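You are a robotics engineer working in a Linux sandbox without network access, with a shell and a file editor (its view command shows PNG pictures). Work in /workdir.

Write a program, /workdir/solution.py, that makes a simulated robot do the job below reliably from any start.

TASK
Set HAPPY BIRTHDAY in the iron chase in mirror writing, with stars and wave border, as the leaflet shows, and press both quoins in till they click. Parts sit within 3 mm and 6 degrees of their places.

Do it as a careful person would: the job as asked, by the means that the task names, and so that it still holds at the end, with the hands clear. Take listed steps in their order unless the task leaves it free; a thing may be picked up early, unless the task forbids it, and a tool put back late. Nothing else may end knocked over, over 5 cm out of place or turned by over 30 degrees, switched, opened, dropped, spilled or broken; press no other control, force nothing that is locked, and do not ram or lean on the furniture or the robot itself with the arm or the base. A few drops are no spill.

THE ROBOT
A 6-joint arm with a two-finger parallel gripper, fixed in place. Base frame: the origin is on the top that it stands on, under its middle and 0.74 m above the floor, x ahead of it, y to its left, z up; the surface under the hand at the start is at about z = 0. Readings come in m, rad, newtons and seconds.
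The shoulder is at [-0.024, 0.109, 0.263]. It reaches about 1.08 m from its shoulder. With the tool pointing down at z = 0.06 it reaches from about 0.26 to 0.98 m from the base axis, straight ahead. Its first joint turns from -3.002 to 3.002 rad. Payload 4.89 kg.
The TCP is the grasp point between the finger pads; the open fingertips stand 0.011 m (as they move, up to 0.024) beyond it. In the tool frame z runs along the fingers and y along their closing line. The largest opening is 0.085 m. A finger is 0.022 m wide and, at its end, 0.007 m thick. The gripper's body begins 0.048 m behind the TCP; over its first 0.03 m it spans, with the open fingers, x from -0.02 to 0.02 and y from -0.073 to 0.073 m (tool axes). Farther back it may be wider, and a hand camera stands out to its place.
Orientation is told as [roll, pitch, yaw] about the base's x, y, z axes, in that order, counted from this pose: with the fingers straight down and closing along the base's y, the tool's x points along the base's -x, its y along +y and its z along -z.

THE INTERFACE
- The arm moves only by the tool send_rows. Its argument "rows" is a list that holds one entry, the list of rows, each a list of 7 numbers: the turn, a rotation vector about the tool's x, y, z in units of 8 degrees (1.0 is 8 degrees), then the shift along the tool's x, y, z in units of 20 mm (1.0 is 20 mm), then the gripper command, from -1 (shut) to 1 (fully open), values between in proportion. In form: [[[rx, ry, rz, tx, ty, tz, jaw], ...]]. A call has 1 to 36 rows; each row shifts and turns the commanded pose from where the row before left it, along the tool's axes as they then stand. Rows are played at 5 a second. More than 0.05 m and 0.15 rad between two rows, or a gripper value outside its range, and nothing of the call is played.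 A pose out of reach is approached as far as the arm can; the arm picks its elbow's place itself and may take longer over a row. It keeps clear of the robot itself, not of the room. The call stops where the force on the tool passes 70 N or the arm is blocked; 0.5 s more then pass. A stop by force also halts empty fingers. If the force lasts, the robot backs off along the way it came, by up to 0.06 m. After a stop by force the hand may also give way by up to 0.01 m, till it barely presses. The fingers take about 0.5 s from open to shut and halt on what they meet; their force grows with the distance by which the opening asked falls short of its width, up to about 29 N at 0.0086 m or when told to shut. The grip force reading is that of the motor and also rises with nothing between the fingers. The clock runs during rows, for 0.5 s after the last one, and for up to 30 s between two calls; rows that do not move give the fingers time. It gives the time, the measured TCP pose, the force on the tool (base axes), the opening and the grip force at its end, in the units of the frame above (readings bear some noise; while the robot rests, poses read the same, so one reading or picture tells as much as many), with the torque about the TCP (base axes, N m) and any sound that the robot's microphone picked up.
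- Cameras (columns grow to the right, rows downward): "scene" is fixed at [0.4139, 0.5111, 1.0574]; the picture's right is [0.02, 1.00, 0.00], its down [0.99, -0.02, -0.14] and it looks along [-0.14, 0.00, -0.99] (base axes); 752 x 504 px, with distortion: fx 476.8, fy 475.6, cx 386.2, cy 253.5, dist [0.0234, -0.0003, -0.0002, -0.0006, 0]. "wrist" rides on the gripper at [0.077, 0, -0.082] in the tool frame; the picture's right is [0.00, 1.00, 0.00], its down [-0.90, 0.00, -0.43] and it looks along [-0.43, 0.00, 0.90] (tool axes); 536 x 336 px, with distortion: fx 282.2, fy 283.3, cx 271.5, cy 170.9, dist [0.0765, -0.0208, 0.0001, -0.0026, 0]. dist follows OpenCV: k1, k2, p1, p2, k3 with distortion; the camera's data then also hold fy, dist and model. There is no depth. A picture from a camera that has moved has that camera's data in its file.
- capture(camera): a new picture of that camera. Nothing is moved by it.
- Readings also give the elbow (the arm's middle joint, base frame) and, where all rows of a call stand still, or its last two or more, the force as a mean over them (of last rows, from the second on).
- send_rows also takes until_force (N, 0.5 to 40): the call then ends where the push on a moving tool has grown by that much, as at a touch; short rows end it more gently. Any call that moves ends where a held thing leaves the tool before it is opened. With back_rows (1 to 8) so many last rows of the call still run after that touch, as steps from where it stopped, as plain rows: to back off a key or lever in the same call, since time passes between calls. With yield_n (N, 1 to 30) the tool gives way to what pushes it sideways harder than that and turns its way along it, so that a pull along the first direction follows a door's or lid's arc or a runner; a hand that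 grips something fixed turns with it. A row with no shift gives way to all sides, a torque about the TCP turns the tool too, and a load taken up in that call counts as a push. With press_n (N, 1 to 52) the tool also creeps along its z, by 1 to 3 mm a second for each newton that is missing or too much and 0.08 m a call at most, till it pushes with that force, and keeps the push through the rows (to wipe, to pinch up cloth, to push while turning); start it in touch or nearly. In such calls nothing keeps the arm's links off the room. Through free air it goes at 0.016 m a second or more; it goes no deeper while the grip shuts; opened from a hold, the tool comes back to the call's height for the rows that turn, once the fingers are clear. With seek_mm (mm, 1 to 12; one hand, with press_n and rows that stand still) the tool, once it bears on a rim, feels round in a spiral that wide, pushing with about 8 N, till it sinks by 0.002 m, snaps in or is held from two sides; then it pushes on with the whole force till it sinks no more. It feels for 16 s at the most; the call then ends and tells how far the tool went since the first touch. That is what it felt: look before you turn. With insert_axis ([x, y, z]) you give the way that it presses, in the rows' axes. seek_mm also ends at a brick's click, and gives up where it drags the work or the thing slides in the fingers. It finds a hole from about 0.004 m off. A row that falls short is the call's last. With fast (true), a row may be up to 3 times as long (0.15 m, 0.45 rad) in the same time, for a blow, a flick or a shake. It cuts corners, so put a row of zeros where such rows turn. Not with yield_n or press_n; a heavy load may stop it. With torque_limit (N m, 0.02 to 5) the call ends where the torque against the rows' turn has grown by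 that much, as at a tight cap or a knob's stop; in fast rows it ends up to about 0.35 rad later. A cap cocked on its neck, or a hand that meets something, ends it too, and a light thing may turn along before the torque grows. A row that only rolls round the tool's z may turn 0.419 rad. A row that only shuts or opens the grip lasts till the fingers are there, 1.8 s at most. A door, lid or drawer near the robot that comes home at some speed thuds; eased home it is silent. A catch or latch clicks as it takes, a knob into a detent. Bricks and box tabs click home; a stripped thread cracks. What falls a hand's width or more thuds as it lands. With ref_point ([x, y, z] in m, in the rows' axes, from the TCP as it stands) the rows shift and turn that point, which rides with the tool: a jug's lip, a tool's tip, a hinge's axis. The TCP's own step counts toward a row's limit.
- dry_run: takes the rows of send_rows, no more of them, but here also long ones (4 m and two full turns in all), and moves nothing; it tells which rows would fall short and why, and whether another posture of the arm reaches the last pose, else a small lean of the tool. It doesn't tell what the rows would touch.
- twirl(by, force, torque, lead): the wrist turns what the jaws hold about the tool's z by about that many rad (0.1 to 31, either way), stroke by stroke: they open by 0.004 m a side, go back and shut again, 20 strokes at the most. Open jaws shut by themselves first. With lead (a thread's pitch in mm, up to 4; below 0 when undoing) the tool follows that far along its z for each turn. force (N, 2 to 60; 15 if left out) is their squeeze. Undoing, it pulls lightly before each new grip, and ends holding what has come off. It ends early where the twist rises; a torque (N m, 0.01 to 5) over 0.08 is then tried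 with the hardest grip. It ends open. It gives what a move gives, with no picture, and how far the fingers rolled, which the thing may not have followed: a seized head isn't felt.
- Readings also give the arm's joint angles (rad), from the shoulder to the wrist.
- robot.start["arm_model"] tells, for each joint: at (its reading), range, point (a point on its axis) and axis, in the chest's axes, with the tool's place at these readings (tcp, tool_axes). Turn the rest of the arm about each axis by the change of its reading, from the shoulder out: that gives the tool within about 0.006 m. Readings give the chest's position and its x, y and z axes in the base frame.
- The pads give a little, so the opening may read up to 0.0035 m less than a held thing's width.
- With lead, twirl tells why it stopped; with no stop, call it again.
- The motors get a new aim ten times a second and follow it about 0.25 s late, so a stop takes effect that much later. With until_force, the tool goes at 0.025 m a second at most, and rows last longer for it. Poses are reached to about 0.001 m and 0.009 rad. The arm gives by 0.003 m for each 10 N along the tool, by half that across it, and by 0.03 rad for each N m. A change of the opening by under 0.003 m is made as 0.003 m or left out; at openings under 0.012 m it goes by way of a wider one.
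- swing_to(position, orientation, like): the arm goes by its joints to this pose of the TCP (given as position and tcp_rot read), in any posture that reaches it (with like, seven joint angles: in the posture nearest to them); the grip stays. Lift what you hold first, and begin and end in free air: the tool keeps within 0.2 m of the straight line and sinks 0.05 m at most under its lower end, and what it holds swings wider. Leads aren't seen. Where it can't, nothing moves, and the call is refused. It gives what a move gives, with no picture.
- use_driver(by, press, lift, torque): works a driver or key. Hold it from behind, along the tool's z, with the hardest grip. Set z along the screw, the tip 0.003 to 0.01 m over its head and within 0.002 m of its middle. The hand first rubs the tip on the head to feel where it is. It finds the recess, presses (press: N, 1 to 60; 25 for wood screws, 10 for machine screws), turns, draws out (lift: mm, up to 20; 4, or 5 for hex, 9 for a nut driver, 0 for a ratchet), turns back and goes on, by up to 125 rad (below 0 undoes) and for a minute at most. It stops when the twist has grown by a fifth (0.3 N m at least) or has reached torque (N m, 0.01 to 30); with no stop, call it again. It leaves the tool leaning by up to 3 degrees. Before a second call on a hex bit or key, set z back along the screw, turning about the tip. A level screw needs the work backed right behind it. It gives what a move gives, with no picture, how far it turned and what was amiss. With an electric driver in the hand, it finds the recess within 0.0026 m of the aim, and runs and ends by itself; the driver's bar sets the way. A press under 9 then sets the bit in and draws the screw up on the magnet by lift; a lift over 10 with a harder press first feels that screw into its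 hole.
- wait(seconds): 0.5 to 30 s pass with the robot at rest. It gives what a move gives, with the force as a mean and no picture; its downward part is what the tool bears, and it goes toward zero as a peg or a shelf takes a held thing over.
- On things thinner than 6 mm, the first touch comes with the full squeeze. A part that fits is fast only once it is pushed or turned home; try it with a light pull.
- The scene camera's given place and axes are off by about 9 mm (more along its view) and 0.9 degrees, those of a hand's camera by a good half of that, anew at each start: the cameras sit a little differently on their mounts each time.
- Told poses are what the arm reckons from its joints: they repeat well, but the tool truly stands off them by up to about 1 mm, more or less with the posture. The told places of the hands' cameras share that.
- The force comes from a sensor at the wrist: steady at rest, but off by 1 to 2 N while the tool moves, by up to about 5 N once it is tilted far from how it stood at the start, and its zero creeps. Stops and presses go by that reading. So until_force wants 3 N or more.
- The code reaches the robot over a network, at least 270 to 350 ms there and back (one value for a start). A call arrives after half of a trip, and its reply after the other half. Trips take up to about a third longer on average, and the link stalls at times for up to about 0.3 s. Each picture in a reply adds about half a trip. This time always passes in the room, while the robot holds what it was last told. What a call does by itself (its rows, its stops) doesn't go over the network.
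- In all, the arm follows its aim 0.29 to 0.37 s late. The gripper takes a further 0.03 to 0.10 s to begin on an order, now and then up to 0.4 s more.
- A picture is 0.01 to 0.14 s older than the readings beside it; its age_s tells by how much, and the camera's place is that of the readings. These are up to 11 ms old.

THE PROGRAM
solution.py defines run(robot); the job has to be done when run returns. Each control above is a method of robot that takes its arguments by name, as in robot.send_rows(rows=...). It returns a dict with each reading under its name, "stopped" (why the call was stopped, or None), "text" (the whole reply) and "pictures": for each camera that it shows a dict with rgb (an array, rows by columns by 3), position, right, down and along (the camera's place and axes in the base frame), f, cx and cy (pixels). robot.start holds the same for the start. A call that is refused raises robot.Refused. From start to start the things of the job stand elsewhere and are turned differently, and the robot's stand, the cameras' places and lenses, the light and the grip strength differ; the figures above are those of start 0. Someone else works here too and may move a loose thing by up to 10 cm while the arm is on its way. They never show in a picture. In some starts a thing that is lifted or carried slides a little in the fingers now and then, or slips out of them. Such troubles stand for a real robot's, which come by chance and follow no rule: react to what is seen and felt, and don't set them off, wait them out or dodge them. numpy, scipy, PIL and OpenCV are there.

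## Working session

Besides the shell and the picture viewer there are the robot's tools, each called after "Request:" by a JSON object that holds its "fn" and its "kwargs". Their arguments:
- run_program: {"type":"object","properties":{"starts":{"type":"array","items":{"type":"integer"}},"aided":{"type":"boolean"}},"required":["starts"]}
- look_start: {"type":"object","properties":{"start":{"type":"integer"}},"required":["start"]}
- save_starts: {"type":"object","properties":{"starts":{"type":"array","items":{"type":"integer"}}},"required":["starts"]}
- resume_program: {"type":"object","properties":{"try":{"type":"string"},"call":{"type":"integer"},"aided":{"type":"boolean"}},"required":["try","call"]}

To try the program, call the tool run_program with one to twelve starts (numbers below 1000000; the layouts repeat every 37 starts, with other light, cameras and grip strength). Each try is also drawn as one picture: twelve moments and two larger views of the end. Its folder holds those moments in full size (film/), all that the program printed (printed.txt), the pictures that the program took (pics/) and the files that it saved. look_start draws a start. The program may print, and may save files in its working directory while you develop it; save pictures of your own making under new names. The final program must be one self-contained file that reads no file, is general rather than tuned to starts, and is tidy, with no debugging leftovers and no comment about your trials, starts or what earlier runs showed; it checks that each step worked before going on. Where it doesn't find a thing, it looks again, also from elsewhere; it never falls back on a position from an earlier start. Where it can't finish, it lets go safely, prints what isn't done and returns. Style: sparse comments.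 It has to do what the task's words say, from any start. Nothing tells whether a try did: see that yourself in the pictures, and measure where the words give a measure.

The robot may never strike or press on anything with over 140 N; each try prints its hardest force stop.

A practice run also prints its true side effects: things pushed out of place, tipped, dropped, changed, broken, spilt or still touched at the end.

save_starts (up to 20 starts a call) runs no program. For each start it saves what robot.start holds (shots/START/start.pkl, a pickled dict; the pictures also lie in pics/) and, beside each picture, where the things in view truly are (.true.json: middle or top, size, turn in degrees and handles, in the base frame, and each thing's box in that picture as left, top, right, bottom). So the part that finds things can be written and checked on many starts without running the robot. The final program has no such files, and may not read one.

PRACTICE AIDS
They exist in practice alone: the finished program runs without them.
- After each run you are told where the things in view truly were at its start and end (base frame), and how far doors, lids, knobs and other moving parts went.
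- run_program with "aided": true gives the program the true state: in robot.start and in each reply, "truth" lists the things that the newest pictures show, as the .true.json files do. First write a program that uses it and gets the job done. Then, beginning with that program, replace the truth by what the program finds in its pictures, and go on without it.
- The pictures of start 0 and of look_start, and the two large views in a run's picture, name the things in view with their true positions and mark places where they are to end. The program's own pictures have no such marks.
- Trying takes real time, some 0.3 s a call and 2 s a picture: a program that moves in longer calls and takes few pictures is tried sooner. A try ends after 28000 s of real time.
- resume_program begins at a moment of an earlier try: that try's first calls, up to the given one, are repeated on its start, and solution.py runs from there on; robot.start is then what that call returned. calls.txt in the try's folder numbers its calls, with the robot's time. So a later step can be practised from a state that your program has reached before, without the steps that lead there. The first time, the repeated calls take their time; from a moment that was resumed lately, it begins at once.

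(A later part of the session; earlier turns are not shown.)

```bash
cd /workdir; cat src/c_view.py src/d_bench.py
```

```text
class Optics:
    """What is learnt about the wrist camera: its error on the mount and its colour cast."""

    def __init__(self):
        self.error = np.eye(4)
        self.bench, self.board, self.board_green = 0.0, 0.6, 0.0


class View:
    """A picture with its camera and its colour maps."""

    def __init__(self, picture, optics, hand=None):
        self.optics = optics
        axes = Rotation.from_matrix(np.c_[picture["right"], picture["down"], picture["along"]])
        self.told = pose(axes.as_matrix(), picture["position"])
        self.focal = np.array([picture["f"], picture.get("fy", picture["f"])])
        self.centre = np.array([picture["cx"], picture["cy"]])
        self.lens = np.array(picture.get("dist", np.zeros(5)), float)
        self.rgb = picture["rgb"]
        logs = np.log(self.smoothed() + 5)
        self.hue = logs[..., 0] - logs[..., 2]
        self.green = logs[..., 1] - (logs[..., 0] + logs[..., 2]) / 2
        self.light = logs[..., :2].mean(-1)
        self.free = np.zeros(self.hue.shape, np.uint8)
        self.free[3:-3, 3:-3] = 1
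        if hand is not None:
            self.hide(*hand)

    def smoothed(self):
        return cv2.GaussianBlur(self.rgb.astype(np.float32), (0, 0), 0.7)

    @property
    def camera(self):
        return self.told @ self.optics.error

    @cached_property
    def warmth(self):
        """Ink is below 0, the bench 0, the board 1, type wood about 2 and brass above 3."""
        return (self.hue - self.optics.bench) / (self.optics.board - self.optics.bench)

    @cached_property
    def ink(self):
        return -np.clip(self.warmth, -1.2, 1.8)

    @cached_property
    def lettering(self):
        """Marks ink in such a way that a letter's slits show, whether they are lit or in deep shadow."""
        red, _, blue = cv2.split(self.smoothed())
        return blue - red * np.exp(0.3 * self.optics.bench - 1.3 * self.optics.board)

    @cached_property
    def solid(self):
        """Marks wood and brass; linear in the colours, so that its steps lie on the edges whatever the shading."""
        red, green, blue = cv2.split(self.smoothed())
        excess = (red + green) / 2 - np.exp(1.1 * self.optics.board) * blue
        peak = cv2.GaussianBlur(cv2.dilate(cv2.GaussianBlur(excess, (0, 0), 1), np.ones((9, 9))), (0, 0), 2)
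        return np.clip(excess / np.maximum(peak, cv2.GaussianBlur(0.3 * red + 1, (0, 0), 3)), -0.8, 1)

    def hide(self, tool, opening, load=()):
        """Marks the pixels that the fingers and their load cover."""
        half, tip = opening / 2, fingertip(opening)
        shapes = [(load[:, None, :3] + corners([0.004] * 3)).reshape(-1, 3)] if len(load) else []
        for side in (1, -1):
            pad = lattice((-0.012, 0.012), (side * (half - 0.001), side * (half + 0.009)), (tip + 0.001, tip - 0.04))
            root = lattice((-0.021, 0.021), (side * (half - 0.002), side * (half + 0.04)), (tip - 0.036, tip - 0.05))
            shapes += [pad, root]
        for points in shapes:
            outline = cv2.convexHull(self.project(apply(tool, points), 3).astype(np.int32))
            cv2.fillConvexPoly(self.free, outline, 0)

    def project(self, P, limit=1.3):
        X = apply(inv(self.camera), P)
        xy = X[..., :2] / np.maximum(X[..., 2:], 1e-3)
        x, y = xy[..., 0], xy[..., 1]
        r = np.minimum(x * x + y * y, 1.7)
        k1, k2, p1, p2, k3 = self.lens
        gain = 1 + r * (k1 + r * (k2 + r * k3))
        x, y = np.clip(x, -limit, limit), np.clip(y, -limit, limit)
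        bent = np.stack([x * gain + 2 * p1 * x * y + p2 * (r + 2 * x * x),
                         y * gain + 2 * p2 * x * y + p1 * (r + 2 * y * y)], -1)
        return bent * self.focal + self.centre

    @staticmethod
    def pick(image, uv):
        flat = np.reshape(uv, (-1, 2))
        return map_coordinates(image, flat.T[::-1], np.float32, order=1).reshape(uv.shape[:-1])

    def sees(self, P, boxes=()):
        """Which points are in the picture, and behind neither the fingers nor one of the boxes."""
        seen = self.pick(self.free, self.project(P)) > 0.99
        for T, half in boxes:
            eye = apply(inv(T), self.camera[:3, 3])
            ray = apply(inv(T), P) - eye + 1e-12
            a, b = (-half - eye) / ray, (half - eye) / ray
            enter, leave = np.minimum(a, b).max(-1), np.maximum(a, b).min(-1)
            seen &= (enter > leave) | (enter > 1) | (leave < 0)
        return seen

    def match(self, image, P, tangent, outward, reach, signed=True):
        """Seeks a falling step across each edge point: offset (px), strength, and px per metre of motion."""
        camera = self.camera
        ray = P - camera[:3, 3]
        across = unit(np.cross(tangent, ray))
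        across *= np.sign((across * outward).sum(1))[:, None]
        uv = self.project(P)
        along = unit(self.project(P + 1e-4 * tangent) - uv)
        normal = along[:, ::-1] * (1, -1)
        gain = ((self.project(P + 1e-4 * across) - uv) * normal).sum(1, keepdims=True) / 1e-4
        normal *= np.sign(gain)
        steps = np.arange(-2 * np.ceil(reach) - 4, 2 * np.ceil(reach) + 5) / 2
        spots = uv[:, None] + steps[:, None] * normal[:, None]
        profile = sum(self.pick(image, spots + s * along[:, None]) for s in (-1, 0, 1)) / 3
        slope = -2 * gaussian_filter1d(profile, 1.2, order=1, mode="nearest")
        clear = minimum_filter1d(self.pick(self.free, spots), 9) > 0.99
        slope = (slope if signed else np.abs(slope)) * clear
        best = (slope * np.exp(-0.7 * (steps / reach) ** 2))[:, 3:-3].argmax(1) + 3
        a, b, c = (slope[np.arange(len(P)), best + k] for k in (-1, 0, 1))
        offset = steps[best] + np.clip((c - a) / np.maximum(2 * b - a - c, 1e-6) / 4, -0.5, 0.5)
        return offset, np.maximum(b, 0), across * np.abs(gain)


class Outline:
    """Points on the edges of a model, each with the two faces that meet there."""

    def __init__(self, edges, spacing, creases=np.inf):
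        rows, self.creases = [], creases
        for start, end, outward, face, other in edges:
            d = np.subtract(end, start)
            n = round(norm(d) / spacing)
            rows += [(start + d * (i + 0.5) / n, unit(d), outward, face, other) for i in range(n)]
        self.rows = np.array(rows, float)

    @classmethod
    def of_prism(cls, profile, length, spacing):
        """The silhouette edges of an anticlockwise (x, z) profile drawn out along y."""
        V = np.insert(np.array(profile, float), 1, 0, axis=1)
        normals = unit(np.cross(EY, np.roll(V, -1, 0) - V))
        edges, end = [], EY * length / 2
        for i, (a, b) in enumerate(zip(V, np.roll(V, -1, 0))):
            edges.append((a - end, a + end, normals[i] + normals[i - 1], normals[i], normals[i - 1]))
            edges += [(a + s * end, b + s * end, normals[i] + s * EY, normals[i], s * EY) for s in (1, -1)]
        return cls(edges, spacing)

    @classmethod
    def of_box(cls, half, spacing):
        return cls.of_prism(rectangle(-half[0], half[0], -half[2], half[2]), 2 * half[1], spacing)

    @classmethod
    def of_figures(cls, figures, height, spacing, sunk=False):
        """The outlines of figures, flat or sunk into a top, that have their inside on the left."""
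        edges = []
        for figure in figures:
            V = np.c_[figure, np.full(len(figure), height)]
            for a, b in zip(V, np.roll(V, -1, 0)):
                outward = unit(np.cross(b - a, EZ))
                edges.append((a, b, outward, EZ, -outward * sunk))
        return cls(edges, spacing, 0.35)

    def visible(self, T, view, boxes=()):
        P, directions = apply(T, self.rows[:, 0]), self.rows[:, 1:] @ T[:3, :3].T
        facing = (directions[:, 2:] * unit(view.camera[:3, 3] - P)[:, None]).sum(-1)
        flat = ~self.rows[:, 4].any(1)
        keep = np.where(flat, facing[:, 0] > 0.3, (facing.prod(1) < 0) | (facing.min(1) > self.creases))
        keep &= view.sees(P, boxes)
        return P[keep], directions[keep, 0], directions[keep, 1]


def rectangle(x0, x1, y0, y1):
    return np.array([(x0, y0), (x1, y0), (x1, y1), (x0, y1)], float)


def edge_terms(view, image, outline, T, reach, faint, boxes=(), signed=True):
    """Offsets, weights and their slopes for a twist of the body about its middle and of the camera."""
    P, tangent, outward = outline.visible(T, view, boxes)
    if not len(P):
        return np.zeros(0), np.zeros(0), np.zeros((0, 12))
    offset, strength, g = view.match(image, P, tangent, outward, reach, signed)
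    weight = np.minimum(strength / faint, 1) ** 2 / (1 + (offset / (0.5 + 0.35 * reach)) ** 2) ** 2
    R, eye = view.camera[:3, :3], view.camera[:3, 3]
    return offset, weight, np.c_[np.cross(P - T[:3, 3], g), g, -np.cross(P - eye, g) @ R, -g @ R]


def unbiased(offset, weight, J):
    """Blur makes a closed outline look a little fat or thin; this takes that part out of its terms."""
    share = weight / (weight.sum() + 2)
    return offset - share @ offset, weight, J - share @ J


def nudged(T, x):
    return pose(twist(x)[:3, :3] @ T[:3, :3], T[:3, 3] + x[3:])


def departure(T, start):
    """The nudge that takes start to T."""
    return np.r_[Rotation.from_matrix(T[:3, :3] @ start[:3, :3].T).as_rotvec(), T[:3, 3] - start[:3, 3]]


def normal_equations(terms, slack=0.4 * MM):
    """One picture's least squares; its camera, in the last three columns, may be off by about slack."""
    offset, weight, J = (np.concatenate(column) for column in zip(*terms))
    H, b = J.T @ (J * weight[:, None]), J.T @ (weight * offset)
    K = H[:, -3:] @ inv(H[-3:, -3:] + np.eye(3) / slack ** 2)
    return H - K @ H[-3:], b - K @ b[-3:]


def mosaic(views, name, P, boxes=()):
    """What each view's map of that name shows at the points; NaN where it does not see them."""
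    return np.array([np.where(v.sees(P, boxes), v.pick(getattr(v, name), v.project(P)), np.nan) for v in views])


def mean_seen(stack):
    return np.nansum(stack, 0) / np.maximum(np.isfinite(stack).sum(0), 1)


class Body:
    """A rigid thing's pose, with the pictures that show it and the number and share of edge points found in them."""

    LOOSE = (0.3, 0.3, 0.3, 0.01, 0.01, 0.01)
    FLAT = (1e-5, 1e-5, 0.3, 0.02, 0.02, 1e-6)

    def __init__(self, T, half, views=()):
        self.pose, self.half, self.views = T, half, list(views)
        self.flat, self.support, self.edges = False, 0.0, 0.0

    @property
    def place(self):
        return self.pose[:3, 3]

    @property
    def box(self):
        return self.pose, self.half

    def terms(self, view, reach, boxes):
        raise NotImplementedError

    def fit(self, reaches, spread=None, axes=np.eye(3), boxes=()):
        """Draws the model onto the edges; spread tells how far it may turn about and shift along the axes."""
        root = np.kron(np.eye(2), axes) / (spread or (self.FLAT if self.flat else self.LOOSE))
        start, stiffness = self.pose, root @ root.T
        for reach in reaches:
            H, b, weights = stiffness, -stiffness @ departure(self.pose, start), np.zeros(0)
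            for view in self.views:
                terms = self.terms(view, reach, boxes)
                dH, db = normal_equations(terms, 0.4 * MM if len(self.views) > 1 else 1e-6)
                H, b, weights = H + dH[:6, :6], b + db[:6], np.r_[weights, terms[-1][1]]
            self.pose = nudged(self.pose, np.linalg.solve(H, b))
            self.support, self.edges = weights.sum(), weights.sum() / max(len(weights), 25)
        return self


def calibrate(views, optics, bodies, reaches):
    """Fits the bodies and the camera's mount together."""
    spread = [s for body in bodies for s in (body.FLAT if body.flat else body.LOOSE)] + [0.01] * 3 + [0.005] * 3
    stiffness, n = 1 / np.square(spread), 6 * len(bodies)
    for reach in reaches:
        H, b = np.diag(stiffness), -stiffness * np.r_[np.zeros(n), untwist(optics.error)]
        for view in views:
            terms = []
            for k, body in enumerate(bodies):
                if view in body.views:
                    for offset, weight, J in body.terms(view, reach, [other.box for other in bodies[k + 1:k + 2]]):
                        terms.append((offset, weight, np.c_[np.kron(np.eye(len(bodies))[k], J[:, :6]), J[:, 6:]]))
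            dH, db = normal_equations(terms)
            H, b = H + dH / max(reach / 4, 1) ** 2, b + db / max(reach / 4, 1) ** 2
        x = np.linalg.solve(H, b)
        optics.error = optics.error @ twist(x[n:])
        for body, nudge in zip(bodies, x.reshape(-1, 6)):
            body.pose = nudged(body.pose, nudge)


CHANNELS = [rectangle(-78.5, 78.5, *span) * MM for span in ((27.4, 62.3), (-24.4, 10.6), (-59.3, -40.4))]
LABEL = rectangle(-25.2, 25.2, -78.4, -67) * MM
DEPTH = 10.5 * MM
FLOOR = CHASE_HALF[2] - DEPTH


class Board(Body):
    OUTLINE = Outline.of_box(BOARD_HALF, 0.008)

    def __init__(self, T):
        super().__init__(T, BOARD_HALF)
        self.flat = True

    def terms(self, view, reach, boxes):
        return [edge_terms(view, np.clip(view.warmth, -0.2, 1.2), self.OUTLINE, self.pose, reach, 0.15, boxes)]


class Leaflet(Body):
    """y runs up the sheet, which leans back beside the board."""

    OUTLINE = Outline.of_figures([rectangle(-0.21, 0.21, -0.15, 0.15)], 0, 0.008)

    def __init__(self, board, x=0.0, views=()):
        foot = board @ pose(turn(EX, LEAFLET_SLOPE), (x, 0.173, 0.005 - BOARD_HALF[2]))
        super().__init__(foot @ pose(p=(0, 0.15, 0)), np.array([0.21, 0.15, 0]), views)
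        self.flat = True

    def terms(self, view, reach, boxes):
        return [edge_terms(view, view.light, self.OUTLINE, self.pose, reach, 0.08, boxes)]

    @property
    def box(self):
        side, front = (0.003, 0.001) if self.edges > 0.3 else (0.05, 0.003)
        return box(-self.half - (side, 0, 0.1), self.half + (side, 0.005, front), self.pose)


class Chase(Body):
    """x runs along the channels and y away from the foot."""

    OUTLINE = Outline.of_box(CHASE_HALF, 0.004)
    LABEL = Outline.of_figures([LABEL], CHASE_HALF[2], 0.003)
    RIMS = Outline.of_figures(CHANNELS, CHASE_HALF[2], 0.004, sunk=True)

    def __init__(self, T, views):
        super().__init__(T, CHASE_HALF, views)

    def terms(self, view, reach, boxes):
        return [edge_terms(view, view.green, self.LABEL, self.pose, reach, 0.03, boxes),
                edge_terms(view, view.light, self.OUTLINE, self.pose, reach, 0.04, boxes, signed=False),
                edge_terms(view, view.light, self.RIMS, self.pose, reach, 0.04, boxes, signed=False)]

    def ends_seen(self, boxes):
        """The share found of the edges across the channels, which alone fix the place along them."""
        found = np.zeros(0)
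        for view in self.views:
            for _, weight, J in self.terms(view, 2, boxes):
                found = np.r_[found, weight[np.abs(unit(J[:, 3:6]) @ self.pose[:3, 1]) < 0.01]]
        return found.sum() / max(len(found), 10)

    @property
    def bars(self):
        """The floor and the bars round the channels as boxes."""
        x, y, z = CHASE_HALF
        end = CHANNELS[0][:, 0].max()
        edges = np.unique([-y, y, *np.concatenate(CHANNELS)[:, 1]]).reshape(-1, 2)
        spans = [(-x, x, *edge) for edge in edges] + [(-x, -end, -y, y), (end, x, -y, y)]
        return [box(-CHASE_HALF, (x, y, FLOOR), self.pose)] + [
            box((x0, y0, -z), (x1, y1, z), self.pose) for x0, x1, y0, y1 in spans]


def grid(x, y, step):
    xs, ys = np.arange(*x, step), np.arange(*y, step)
    return lattice(xs, ys, (0,)).reshape(len(xs), len(ys), 3)


def pattern_search(layers, step, size, angles):
    """For each angle the best score and cell; layers pair a map with a pattern as a function of x and y."""
    square, found = grid(*[(-size, size + step / 2)] * 2, step), []
    for angle in angles:
        x, y, _ = np.moveaxis(square @ turn(EZ, angle), -1, 0)
        score = sum(cv2.filter2D(np.float32(image), -1, np.float32(pattern(x, y)), borderType=cv2.BORDER_CONSTANT)
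                    for image, pattern in layers)
        found.append((score.max(), angle, np.unravel_index(score.argmax(), score.shape)))
    return sorted(found, reverse=True)


def find_board(picture):
    """The board's pose from the scene picture: x points away from the robot, y toward the leaflet."""
    view, step = View(picture, Optics()), 0.006
    P = grid((-0.8, 1.2), (-1.2, 1.2), step) + EZ * 2 * BOARD_HALF[2]
    wood = np.clip((mean_seen(mosaic([view], "hue", P)) - 0.25) / 0.1, 0, 1)

    def pattern(x, y):
        outside = np.maximum(np.abs(x) - BOARD_HALF[0], np.abs(y) - BOARD_HALF[1])
        return np.clip(-outside / step, -1, 1) * (np.abs(outside) < 0.04)

    _, angle, cell = pattern_search([(wood, pattern)], step, 0.48, np.arange(0, 180, 2) * DEG)[0]
    backward = turn(EZ, angle)[:, 0] @ P[cell] < 0
    return pose(turn(EZ, angle + np.pi * backward), P[cell] - EZ * BOARD_HALF[2])


def find_leaflet(views, board):
    fits = [Leaflet(board, x, views).fit((10, 8, 5, 3, 2)) for x in np.arange(-0.06, 0.07, 0.012)]
    best = max(fits, key=lambda fit: fit.support)
    return best if best.edges > 0.3 else Leaflet(board)


def room_boxes(board, leaflet, margin=0.0):
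    """The leaflet, the shelf and the walls."""
    bench = board @ pose(p=-EZ * BOARD_HALF[2])
    boxes = [leaflet.box, box((-2, 0.07, 0.535), (1, 0.5, 0.57), bench),
             box((-2, 0.39, 0), (1, 0.6, 1), bench), box((0.62, -1, 0), (0.8, 1, 1), bench)]
    return [(T, half + margin) for T, half in boxes]


def learn_colours(views, optics, board):
    on_board = apply(board, grid((-0.33, 0.33), (-0.11, 0.11), 0.01))
    on_bench = apply(board, grid((-0.2, 0.45), (-0.3, -0.19), 0.01))
    optics.board = np.nanpercentile(mosaic(views, "hue", on_board), 65)
    optics.board_green = np.nanmedian(mosaic(views, "green", on_board))
    optics.bench = np.nanmedian(mosaic(views, "hue", on_bench))


def find_chase(views, board, boxes=()):
    step = 0.002
    P = apply(board, grid((-0.4, 0.4), (-0.34, 0.16), step) + EZ * (BOARD_HALF[2] + 2 * CHASE_HALF[2]))
    yellow = mean_seen(mosaic(views, "green", P))
    yellow = np.clip((yellow - np.median(yellow)) / 0.15, 0, 1)
    cold = np.clip(2 - 3 * mean_seen(mosaic(views, "warmth", P)), -1, 1)

    def inside(x, y, figure, margin=0.0):
        (x0, y0), (x1, y1) = figure.min(0) - margin, figure.max(0) + margin
        return 1.0 * ((x > x0) & (x < x1) & (y > y0) & (y < y1))

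    def label(x, y):
        return 4 * (3 * inside(x, y, LABEL) - inside(x, y, LABEL, 0.008))

    def iron(x, y):
        return 0.1 * (inside(x, y, corners(CHASE_HALF[:2])) - inside(x, y, LABEL))

    found = pattern_search([(yellow, label), (cold, iron)], step, 0.134, np.arange(0, 360, 3) * DEG)
    fits = []
    for _, angle, cell in found[:5]:
        start = pose(board[:3, :3] @ turn(EZ, angle), P[cell] - EZ * CHASE_HALF[2])
        fits.append(Chase(start, views).fit((8, 8, 6, 4, 3, 2), [0.05] * 3 + [0.01, 0.01, 0.004], boxes=boxes))
    return max(fits, key=lambda fit: fit.edges)
```

```bash
cd /workdir; cat src/e_parts.py src/f_world.py
```

```text
# Width of each block (mm), then the figures of its mirrored face (0.1 mm); holes run clockwise.
FACES = {
    "*": (21, "0,85 -22,23 -89,21 -39,-20 -55,-85 0,-50 55,-85 39,-20 89,21 22,23"),
    "A": (18, "46,146 -46,146 -73,-146 -20,-146 -16,-104 16,-104 20,-146 73,-146", "0,75 12,-53 -12,-53"),
    "B": (17, "67,146 -15,146 -48,130 -62,90 -60,45 -44,17 -62,-10 -68,-60 -60,-115 -25,-146 67,-146",
          "-8,38 -8,98 14,98 14,38", "-9,-96 -9,-14 15,-14 15,-96"),
    "D": (17, "68,146 -20,146 -52,130 -68,90 -68,-90 -52,-130 -20,-146 68,-146", "-13,-96 -13,96 13,96 13,-96"),
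    "E": (15, "56,146 -54,146 -54,88 -2,88 -2,31 -51,31 -51,-25 -2,-25 -2,-92 -56,-92 -56,-146 56,-146"),
    "H": (18, "68,146 13,146 13,44 -13,44 -13,146 -68,146 -68,-146 -13,-146 -13,-20 13,-20 13,-146 68,-146"),
    "I": (12, "25,146 -25,146 -25,-146 25,-146"),
    "N": (18, "69,146 9,146 -8,60 -15,146 -69,146 -69,-146 -12,-146 7,-60 12,-146 69,-146"),
    "P": (19, "68,146 -15,146 -50,128 -67,85 -67,25 -50,-15 -18,-32 15,-32 15,-146 68,-146",
          "-11,23 -11,93 13,93 13,23"),
    "R": (20, "68,146 -20,146 -54,127 -68,85 -66,35 -47,6 -64,-25 -64,-146 -8,-146 -8,-20 11,-20 11,-146 68,-146",
          "-10,42 -10,92 9,92 9,42"),
    "S": (19, "0,150 -45,133 -66,95 -66,64 -14,64 -8,92 10,92 10,62 -55,-5 -68,-50 -62,-110 -35,-143 5,-150 "
              "48,-132 66,-90 66,-36 11,-36 8,-92 -14,-92 -12,-48 52,20 66,70 60,115 35,143"),
    "T": (15, "60,146 -60,146 -60,90 -26,90 -26,-146 26,-146 26,90 60,90"),
    "Y": (20, "69,146 19,146 0,62 -19,146 -69,146 -24,-45 -24,-146 24,-146 24,-45 69,146")}
QUOIN_PROFILE = np.array([(-5.5, -11), (5.5, -11), (9, -3.5), (9, 11), (-9, 11), (-9, -3.5)]) * MM
RELIEF = 2 * MM


class Kind:
    """A sort of part, standing upright: x runs along its channel and y across it."""

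    def __init__(self, name, size, figures=(), profile=None):
        self.name, self.half = name, np.array(size) * MM / 2
        x, y, z = self.half
        self.wooden = profile is None
        if self.wooden:
            profile = rectangle(-x, x, -z, z - RELIEF)
        self.flank = profile[profile[:, 0] > x - 1e-6, 1]
        self.blank = Kind(name, size) if figures else self
        self.outline = Outline.of_prism(profile, 2 * y, 0.002 if x < 0.05 else 0.003)
        self.glyph = Outline.of_figures(figures, z, 0.0015) if figures else None
        if figures:
            self.face = grid((0.0008 - x, x - 0.0005), (0.001 - y, y - 0.0007), 0.0008)
            self.face += EZ * z - self.face.mean((0, 1))
            fine = np.zeros(np.array(self.face.shape[:2]) * 8, np.float32)
            spots = [((f - self.face[0, 0, :2]) / 0.0001 + 3.5)[:, ::-1].round().astype(np.int32) for f in figures]
            cv2.fillPoly(fine, spots, 1)
            self.stamp = cv2.resize(cv2.GaussianBlur(fine, (0, 0), 6), None, None, 1 / 8, 1 / 8, cv2.INTER_AREA)


def parse_figure(text):
    return np.array([point.split(",") for point in text.split()], float) * MM / 10


def wave_figure():
    x = np.linspace(-74, 74, 73)
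    lower = np.c_[x, 3.5 * np.sin(x * np.pi * 6 / 74) - 2.1] * MM
    return np.vstack([lower, -lower])


TYPE = {name: Kind(name, (width, 34, 23), [*map(parse_figure, faces)]) for name, (width, *faces) in FACES.items()}
UNREAD = [Kind("?", (width, 34, 23)) for width in (12, 15, 17.5, 20)]
QUOIN = Kind("quoin", (18, 34, 22), profile=QUOIN_PROFILE)
WAVE = Kind("wave", (156, 17, 23), [wave_figure()])
CLUTTER = Kind("clutter", (30, 30, 26))


class Part(Body):
    def __init__(self, kind, T, views=()):
        super().__init__(T, kind.half, views)
        self.kind, self.sure, self.staged = kind, False, False

    def terms(self, view, reach, boxes):
        shape = unbiased(*edge_terms(view, view.solid, self.kind.outline, self.pose, reach, 0.15, boxes))
        if not self.kind.glyph:
            return [shape]
        face = unbiased(*edge_terms(view, view.ink, self.kind.glyph, self.pose, reach, 0.25, boxes))
        return [(shape[0], 0.4 * shape[1], shape[2]), face]

    @property
    def certain(self):
        return self.sure and (self.flat or len(self.views) > 2)

    @property
    def up(self):
        """The part's own axis that points most nearly upward."""
        row = self.pose[2, :3]
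        return np.sign(row) * (np.arange(3) == np.abs(row).argmax())

    def shown(self):
        """Whether the pictures bear the pose out."""
        facing = max(unit(view.camera[:3, 3] - self.place) @ self.pose[:3, 2] for view in self.views)
        if self.kind.glyph and facing > 0.55:
            return self.likeness() > 0.75
        return Part(self.kind.blank, self.pose, self.views).fit((2,), [1e-5] * 6).edges > 0.25

    def agreement(self):
        """The share of edges that lie where they should, forgiving each picture a slight shift."""
        singles = [Part(self.kind, self.pose, [view]) for view in self.views]
        return np.mean([part.fit((2, 1.5, 1), [1e-4] * 3 + [5e-4] * 3).edges for part in singles])

    def likeness(self, name="ink", region=np.s_[:, :]):
        """How well the face in the pictures' map of that name matches this kind's."""
        P, scores = apply(self.pose, self.kind.face[region]), [(0, 1e-6)]
        for view in self.views:
            ray = view.camera[:3, 3] - self.place
            facing, seen = unit(ray) @ self.pose[:3, 2], view.sees(P)
            if facing > 0.45 and seen.sum() > 0.7 * min(seen.size, 1200):
                pair = view.pick(getattr(view, name), view.project(P))[seen], self.kind.stamp[region][seen]
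                scores.append((np.prod([unit(a - a.mean()) for a in pair], 0).sum(), (facing / norm(ray)) ** 4))
        return np.average([s for s, _ in scores], weights=[w for _, w in scores])

    def fine_likeness(self):
        return self.likeness("lettering", np.s_[1:-1, 1:-1])

    def inked(self):
        """1 if the pictures show ink on the top face, -1 if they show it bare, else 0."""
        x, y, z = self.half
        P = apply(self.pose, lattice(np.linspace(-x, x, 24)[4:-4], np.linspace(-y, y, 14)[3:-3], (z - 0.001,)))
        shares = []
        for view in self.views if self.kind.wooden else ():
            facing, seen = unit(view.camera[:3, 3] - self.place) @ self.pose[:3, 2], view.sees(P)
            if facing > 0.4 and seen.mean() > 0.6:
                shares.append(np.mean(view.pick(view.warmth, view.project(P))[seen] < 0.8))
        return np.clip(np.mean(shares) / 0.08 - 1, -1, 1) if shares else 0


def best_views(views, point, boxes, count=5):
    """Near views that show the point, from directions as different as can be."""
    around = point + corners((0.015, 0.015, 0.008))
    rays = {v: v.camera[:3, 3] - point for v in views if v.sees(around).sum() > 6 and v.sees(point[None] + EZ * 0.005, boxes)[0]}
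    chosen = []
    while rays and len(chosen) < count:
        def worth(v):
            novelty = min([norm(unit(rays[v]) - unit(c.camera[:3, 3] - point)) for c in chosen] + [0.5])
            return (novelty + 0.15) * unit(rays[v])[2] ** (1 if chosen else 3) / norm(rays[v]) ** 2
        chosen.append(max(rays, key=worth))
        del rays[chosen[-1]]
    return chosen


def read_face(views, T, angles):
    """The block that best matches the pictures near the pose T, turned about its z by one of the angles."""
    guesses = {}
    square = grid((-0.028, 0.0281), (-0.028, 0.0281), 0.0008) + EZ * 0.0115
    for view in sorted(views, key=lambda v: -unit(v.camera[:3, 3] - T[:3, 3]) @ T[:3, 2])[:2]:
        for angle in angles:
            R = T[:3, :3] @ turn(EZ, angle)
            P = square @ R.T + T[:3, 3]
            image = view.pick(view.ink, view.project(P))
            for kind in TYPE.values():
                scores = cv2.matchTemplate(image, kind.stamp, cv2.TM_CCOEFF_NORMED)
                cell = np.unravel_index(scores.argmax(), scores.shape)
                if scores[cell] > guesses.get((kind, view), (-1,))[0]:
                    guesses[kind, view] = scores[cell], kind, pose(R, P[cell] - R @ kind.face[0, 0])
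    guesses = sorted(guesses.values(), key=lambda guess: -guess[0])[:4]
    return proofread(max((Part(kind, T, views).fit((6, 5, 4, 3, 2, 2)) for _, kind, T in guesses), key=Part.likeness))


def proofread(part):
    """Tries every letter, either way round, in the part's place."""
    rivals = [Part(kind, part.pose @ pose(turn(EZ, a)), part.views) for kind in TYPE.values() for a in (0, np.pi)]
    rivals = [rival.fit((3, 2, 2)) for rival in sorted(rivals, key=Part.fine_likeness)[-5:]]
    *others, best = sorted(rivals, key=Part.fine_likeness)
    others = [other.fine_likeness() for other in others if other.kind is not best.kind or other.kind.name not in "INS"]
    best.sure = best.likeness() > 0.75 and best.fine_likeness() > max(max(others) + 0.03, 0.8)
    return best


def heading_of(T):
    return np.arctan2(T[1, 0], T[0, 0])


class Bench:
    """Where everything stands, as the wrist camera finds it."""

    STEP = 0.002

    def __init__(self, arm):
        self.arm, self.optics = arm, Optics()
        self.mount = inv(arm.tool) @ View(arm.robot.start["pictures"]["wrist"], self.optics).told
        self.board = self.chase = None
        self.surveyed = False
        self.views, self.loose, self.placed, self.locked = [], [], {}, set()

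    @property
    def parts(self):
        return self.loose + list(self.placed.values())

    def boxes(self, but=None):
        return [part.box for part in self.parts if part is not but]

    def level(self, P):
        """The height of what lies under the points."""
        height = np.zeros(np.shape(P)[:-1])
        for body in (self.board, self.chase):
            over = (np.abs(apply(inv(body.pose), P)[..., :2]) < body.half[:2]).all(-1)
            height = np.where(over, body.place[2] + body.half[2], height)
        return height

    def floors(self, point):
        """The heights on which a part at the point may rest."""
        level = float(self.level(point))
        return [level, level - DEPTH] if level > 0.012 else [level]

    def settle(self, part):
        """Lays the part flat on the bench or the board, where the pictures show it nearly so."""
        heights = np.sort(apply(part.pose, corners(part.half))[:, 2])[:4]
        level = self.level(part.place + corners((0.004, 0.004, 0))).max()
        part.flat = np.ptp(heights) < 0.006 and abs(heights.mean() - level) < 0.008 and level < 0.012
        if part.flat:
            R = part.pose[:3, :3]
            part.pose = resting(part.kind, align(R @ part.up, EZ) @ R, part.place, level)
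            part.fit((5, 3, 2, 2))
        return part

    def traces(self, views, voids):
        """The bench's cells, and how much each looks like a part that is not known yet."""
        P = apply(self.board.pose, grid((-0.48, 0.48), (-0.38, 0.196), self.STEP))
        level = self.level(P)
        P[..., 2] = level + np.where(level > 0.02, 0.004, 0.011)
        label = box((*LABEL.min(0), 0.009), (*LABEL.max(0), 0.01), self.chase.pose)
        stack = []
        for view in views:
            warmth = view.warmth.copy()
            for T, half in [label, *voids, *self.boxes()]:
                hull = cv2.convexHull(view.project(apply(T, corners(half + 0.002))).astype(np.int32))
                cv2.fillConvexPoly(warmth, hull, 0.55)
            stack.append(np.where(view.sees(P, self.arm.STAND), view.pick(warmth, view.project(P)), np.nan))
        stack = np.array(stack)
        bare = (box_distance(self.board.box, P) > 0.008) & (level == 0)
        wood = mean_seen(np.clip((stack - np.where(bare, 0.55, 1.3)) / 0.5, 0, 1))
        ink = mean_seen(np.clip((np.where(level > 0, 0.55, -0.2) - stack) / 0.4, 0, 1))
        ink *= (level < 0.02) & (cv2.dilate(wood, np.ones((7, 7))) > 0.3)
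        return P, np.minimum(wood + ink, 1) * (box_distance(self.arm.room[0], P) > -0.006)

    def spots(self, views, voids, bars=True):
        """Unexplained blobs as (middle, heading of the long side, whether it is a long bar)."""
        if not views:
            return []
        P, trace = self.traces(views, voids)

        def bar(x, y):
            inside = (np.abs(x) < 0.074) & (np.abs(y) < 0.006)
            fringe = (np.abs(x) < 0.095) & (np.abs(y) < 0.025) & ((np.abs(x) > 0.085) | (np.abs(y) > 0.018))
            return inside / inside.sum() - 0.3 * fringe / fringe.sum()

        if bars and not any(part.kind is WAVE for part in self.parts):
            score, angle, cell = pattern_search([(trace, bar)], self.STEP, 0.1, np.arange(0, 180, 3) * DEG)[0]
            if score > 0.6:
                return [(P[cell], heading_of(self.board.pose) + angle, True)]
        smooth, found = cv2.GaussianBlur(trace, (0, 0), 3), []
        peaks = np.argwhere((smooth > 0.3) & (smooth == cv2.dilate(smooth, np.ones((11, 11)))))
        for cell in sorted(map(tuple, peaks), key=lambda cell: -smooth[cell]):
            middle = P[cell]
            for _ in range(3):
                near = norm((P - middle)[..., :2], axis=-1) < 0.022
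                middle = np.average(P[near], 0, trace[near] ** 2)
            long = np.linalg.eigh(np.cov(P[near][:, :2].T, aweights=trace[near] ** 2))[1][:, 1]
            found.append((middle, np.arctan2(long[1], long[0]), False))
        return found

    def read_shape(self, kinds, turns, views, point, heading):
        """The kind and turn that fit the silhouettes best, or None."""
        parts = [Part(kind, resting(kind, turn(EZ, heading) @ R, point, level), views).fit((8, 7, 6, 4, 3))
                 for kind in kinds for R in turns for level in self.floors(point)]
        ranking = []
        for part in sorted(parts, key=lambda part: -part.edges - 0.1 * part.inked())[:8]:
            P = apply(self.settle(part.fit((3, 2, 2))).pose, corners(part.half))
            adrift = abs((P[:, 2] - self.level(P)).min()) if not part.flat and self.level(P).max() < 0.012 else 0
            ranking.append((part.agreement() + 0.15 * part.inked() - 25 * max(adrift - 0.002, 0), part))
        score, best = max(ranking, key=lambda entry: entry[0])
        rival = max([s for s, part in ranking if part.pose[:3, 2] @ best.pose[:3, 2] < 0.8] + [0])
        best.sure = len(views) > 2 and score > max(rival + 0.08, 0.35)
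        best.note = sorted([float(round(s, 2)) for s, _ in ranking])[::-1]
        return best if score > 0.2 else None

    def identify(self, views, point, heading, long):
        """What the pictures show at the spot, or None."""
        quarter = np.pi / 2
        if not views:
            return None
        if long:
            bar = self.read_shape([WAVE.blank], [turn(EX, a) for a in np.arange(0, 360, 30) * DEG], views, point, heading)
            if bar:
                bar.kind = WAVE
                bar.fit((4, 3, 2, 2))
            return bar
        turns = [turn(EY, k * quarter) for k in range(4)]
        turns += [turn(EZ, k * quarter) @ turn(EX, quarter) for k in range(4)]
        patch = point + lattice((-0.004, 0, 0.004), (-0.004, 0, 0.004), (0.004,))
        if np.nanmedian(mosaic(views, "green", patch)) - self.optics.board_green > 0.22:
            return self.read_shape([QUOIN], turns, views, point, heading - quarter)
        uprights = [resting(TYPE["I"], np.eye(3), point, level) for level in self.floors(point)]
        part = max((read_face(views, T, np.arange(0, 360, 6) * DEG) for T in uprights), key=Part.likeness)
        if part.likeness() > 0.75:
            return self.settle(part)
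        shape = self.read_shape(UNREAD, turns, views, point, heading - quarter)
        if shape and shape.inked() > 0:
            part = read_face(views, shape.pose, np.array([-6, 0, 6, 174, 180, 186]) * DEG)
            if part.sure:
                return self.settle(part)
        return shape

    def snap(self, hidden=()):
        picture = self.arm.robot.capture(camera="wrist")["pictures"]["wrist"]
        return View(picture, self.optics, (self.arm.tool, self.arm.opening, hidden))

    def look(self, point, direction=-EZ, distance=0.15, q6=None):
        """Pictures the point from about that direction and distance; gives a list of one view, or of none."""
        arm, cameras, cost = self.arm, [], []
        side = unit(np.cross(direction, (0.3, 1, 0.1)))
        rolls = np.array([turn(EZ, a) @ DOWN for a in np.arange(0, 360, 15) * DEG])
        for off, round_about in [(0, 0), *lattice((12, 24, 36, 48), range(0, 360, 45))]:
            ray = turn(direction, round_about * DEG) @ turn(side, off * DEG) @ direction
            for far in (1, 1.2, 1.5):
                cameras += [pose(R, point - ray * distance * far) for R in align(-EZ, ray) @ rolls]
                cost += [off / 8 + 8 * (far - 1)] * len(rolls)
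        tools = np.array(cameras) @ inv(self.mount)
        cost += 0.5 * arm.effort(tools) + 2 * tools[:, 2, 2]
        if q6 is not None:
            cost += 3 * np.abs(arm.model.solve(tools)[0][:, 5] - q6)
        cost[arm.clearance(tools, 0.085, self.boxes(), TRAVEL_FLOOR, arm.load) < 0.01] = np.inf
        for k in np.argsort(cost)[:21:10]:
            if np.isfinite(cost[k]):
                try:
                    arm.travel(tools[k], self.boxes(), 0 if len(arm.load) else 0.085)
                except Trouble as trouble:
                    print("Trying another viewpoint:", trouble)
                    continue
                self.views.append(self.snap(arm.load))
                return self.views[-1:]
        return []

    def sweep(self, lanes):
        for y in lanes:
            stations = apply(self.board.pose, lattice(np.linspace(-0.36, 0.36, 5), (y,), (0,)))
            gaps = norm(stations - self.arm.tool[:3, 3], axis=1)
            for point in stations[::1 if gaps[0] < gaps[-1] else -1]:
                self.look(point, distance=0.25)

    def survey(self):
        """Pictures the whole bench, learns the camera, and finds the board, the chase and the parts."""
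        arm, self.views = self.arm, []
        if not self.surveyed:
            self.board = Board(find_board(arm.robot.capture(camera="scene")["pictures"]["scene"]))
            arm.room = room_boxes(self.board.pose, Leaflet(self.board.pose), 0.035)
        self.sweep((-0.25, -0.07))
        self.board.views = self.views
        if not self.surveyed:
            learn_colours(self.views, self.optics, self.board.pose)
            calibrate(self.views, self.optics, [self.board], (40, 40, 40, 30, 30, 20, 20, 12, 12, 8, 8, 5))
            if self.board.fit((4, 3)).edges < 0.3:
                raise Trouble("the board is not found")
            arm.room = room_boxes(self.board.pose, Leaflet(self.board.pose))
        self.sweep((0.1,))
        for point in apply(self.board.pose, lattice(np.arange(-0.42, 0.45, 0.06), np.arange(-0.32, 0.17, 0.06), (0.01,))):
            around = point + corners((0.025, 0.025, 0))
            free = min(box_distance(body, point) for body in arm.STAND) > 0.03
            if free and not np.any([view.sees(around) for view in self.views], 0).all():
                self.look(point, distance=0.25)
        if self.surveyed:
            self.board.fit((20, 12, 8, 5, 3))
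            self.take_stock(self.views)
            return
        self.chase = find_chase(self.views, self.board.pose)
        for q6, distance in ((-2.4, 0.2), (-0.8, 0.27), (0.8, 0.2), (2.4, 0.27)):
            self.look(self.chase.place, distance=distance, q6=q6)
        self.chase = find_chase(self.views, self.board.pose)
        calibrate(self.views, self.optics, [self.board, self.chase], (6, 5, 4, 3, 3, 2, 2))
        if self.chase.fit((2,)).edges < 0.25:
            raise Trouble("the chase is not found")
        self.surveyed = True
        arm.room = room_boxes(self.board.pose, find_leaflet(self.views, self.board.pose))
        self.find_parts()
        letters = [part for part in self.loose if part.flat and part.kind.glyph]
        calibrate(self.views, self.optics, [self.board, self.chase, *letters], (3, 3, 2, 2))
        for part in self.loose:
            part.fit((3, 2, 2))

    def search(self, point):
        """Looks afresh at the surroundings of the point and at the chase."""
        self.views = []
        for place in [point] * int(norm((point - self.chase.place)[:2]) > 0.02) + [self.chase.place]:
            for q6 in (-1.5, 1.5):
                self.look(place * (1, 1, 0), distance=0.26, q6=q6)
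        self.take_stock(self.views)

    def take_stock(self, views):
        """Drops what the views do not bear out, and adds what is new in them."""
        if not self.follow_chase(views):
            found = find_chase(views, self.board.pose)
            if found.edges < 0.25:
                raise Trouble("the chase is not found")
            self.move_chase(found.pose)
        for slot in [slot for slot in self.placed if slot.channel not in self.locked]:
            if self.seated(slot, views) is False and not self.checked_closely(slot):
                del self.placed[slot]
        for part in list(self.loose):
            near = best_views(views, part.place, self.boxes(part))
            if near and not (part.sure and self.confirm(part, near)):
                self.loose.remove(part)
        self.find_parts()

    def move_chase(self, T):
        for part in self.placed.values():
            part.pose = T @ inv(self.chase.pose) @ part.pose
        self.chase.pose = T

    def follow_chase(self, views, boxes=()):
        """Refits the chase near its known place, and tells whether it is there."""
        spread = (0.01, 0.01, 0.03, 0.004, 0.004, 0.002)
        chase = Chase(self.chase.pose, views).fit((8, 6, 4, 3, 2, 2), spread, boxes=[*boxes, *self.boxes()])
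        self.last_chase = np.array([chase.edges, chase.ends_seen([*boxes, *self.boxes()])]) / 10
        found = chase.edges > 0.22 and chase.ends_seen([*boxes, *self.boxes()]) > 0.1
        if found:
            self.move_chase(chase.pose)
        return found

    def confirm(self, part, views):
        """Refits a loose part, and tells whether it still lies about where it did."""
        if not views:
            return False
        spread = None if part.flat else (0.03, 0.03, 0.1, 0.004, 0.004, 0.001)
        seen = Part(part.kind, part.pose, views)
        seen.flat = part.flat
        seen.fit((8, 6, 4, 3, 2, 2), spread, boxes=self.boxes(part))
        self.last_seen = seen
        if seen.shown():
            part.pose = seen.pose
        return seen.shown()

    def seated(self, slot, views):
        """Whether the slot's part sits in its place; None if the views do not show the place."""
        part, target = self.placed[slot], self.chase.pose @ slot.seat
        views = best_views(views, target[:3, 3] + EZ * 0.008, ())
        if not views:
            return None
        seen = Part(part.kind, part.pose, views)
        seen.fit((6, 4, 3, 2, 2), (0.03, 0.03, 0.05, 0.003, 0.002, 0.002), target[:3, :3], self.boxes(part) + self.chase.bars)
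        miss = untwist(inv(target) @ seen.pose)
        self.last_seen, self.last_miss = seen, miss
        if not seen.shown() or norm(miss[3:]) > 0.005 or norm(miss[:3]) > 6 * DEG:
            return False
        part.pose = seen.pose
        return True

    def checked_closely(self, slot):
        """Whether the slot's part sits in its place, by new pictures from close above."""
        seat = self.chase.pose @ slot.seat
        for lean in (0, 0.4, -0.4):
            views = self.look(seat[:3, 3], unit(lean * seat[:3, 1] - EZ), 0.17)
            self.follow_chase(views)
            ok = self.seated(slot, views)
            log("closely", slot.kind.name, ok, self.last_seen, self.last_miss)
            if ok:
                return True
        return False

    def find_parts(self):
        voids = []
        for _ in range(5):
            spots = self.spots(self.views, voids)
            if not spots:
                break
            while spots:
                spot = spots.pop(np.argmin([norm(point - self.arm.tool[:3, 3]) for point, *_ in spots]))
                if all(box_distance(body, spot[0]) > 0.003 for body in self.boxes()):
                    part = self.identify(best_views(self.views, spot[0], self.boxes()), *spot)
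                    part = part if part and part.certain else self.study(*spot)
                    if part:
                        self.loose.append(part)
                    else:
                        voids.append(box(spot[0] - 0.02, spot[0] + 0.02))

    def study(self, point, heading, long):
        """Looks closely from one side after another till it is plain what lies at the spot; None if nothing does."""
        distance = 0.2 if long else 0.15
        views = self.look(point, distance=distance)
        near = [spot for spot in self.spots(views, (), long) if norm((spot[0] - point)[:2]) < 0.03]
        if not near:
            return None
        point, heading, long = min(near, key=lambda spot: norm(spot[0] - point))
        part = self.identify(views, point, heading, long)
        sides = (0, 180, 90, 270) if part and part.kind is QUOIN else (90, 270, 0, 180)
        for side in sides:
            if part and part.certain:
                break
            views += self.look(point, unit(turn(EZ, heading + side * DEG) @ EX * 1.1 - EZ), distance)
            part = self.identify(views, point, heading, long)
        return part or Part(CLUTTER, resting(CLUTTER, np.eye(3), point, float(self.level(point))))
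```

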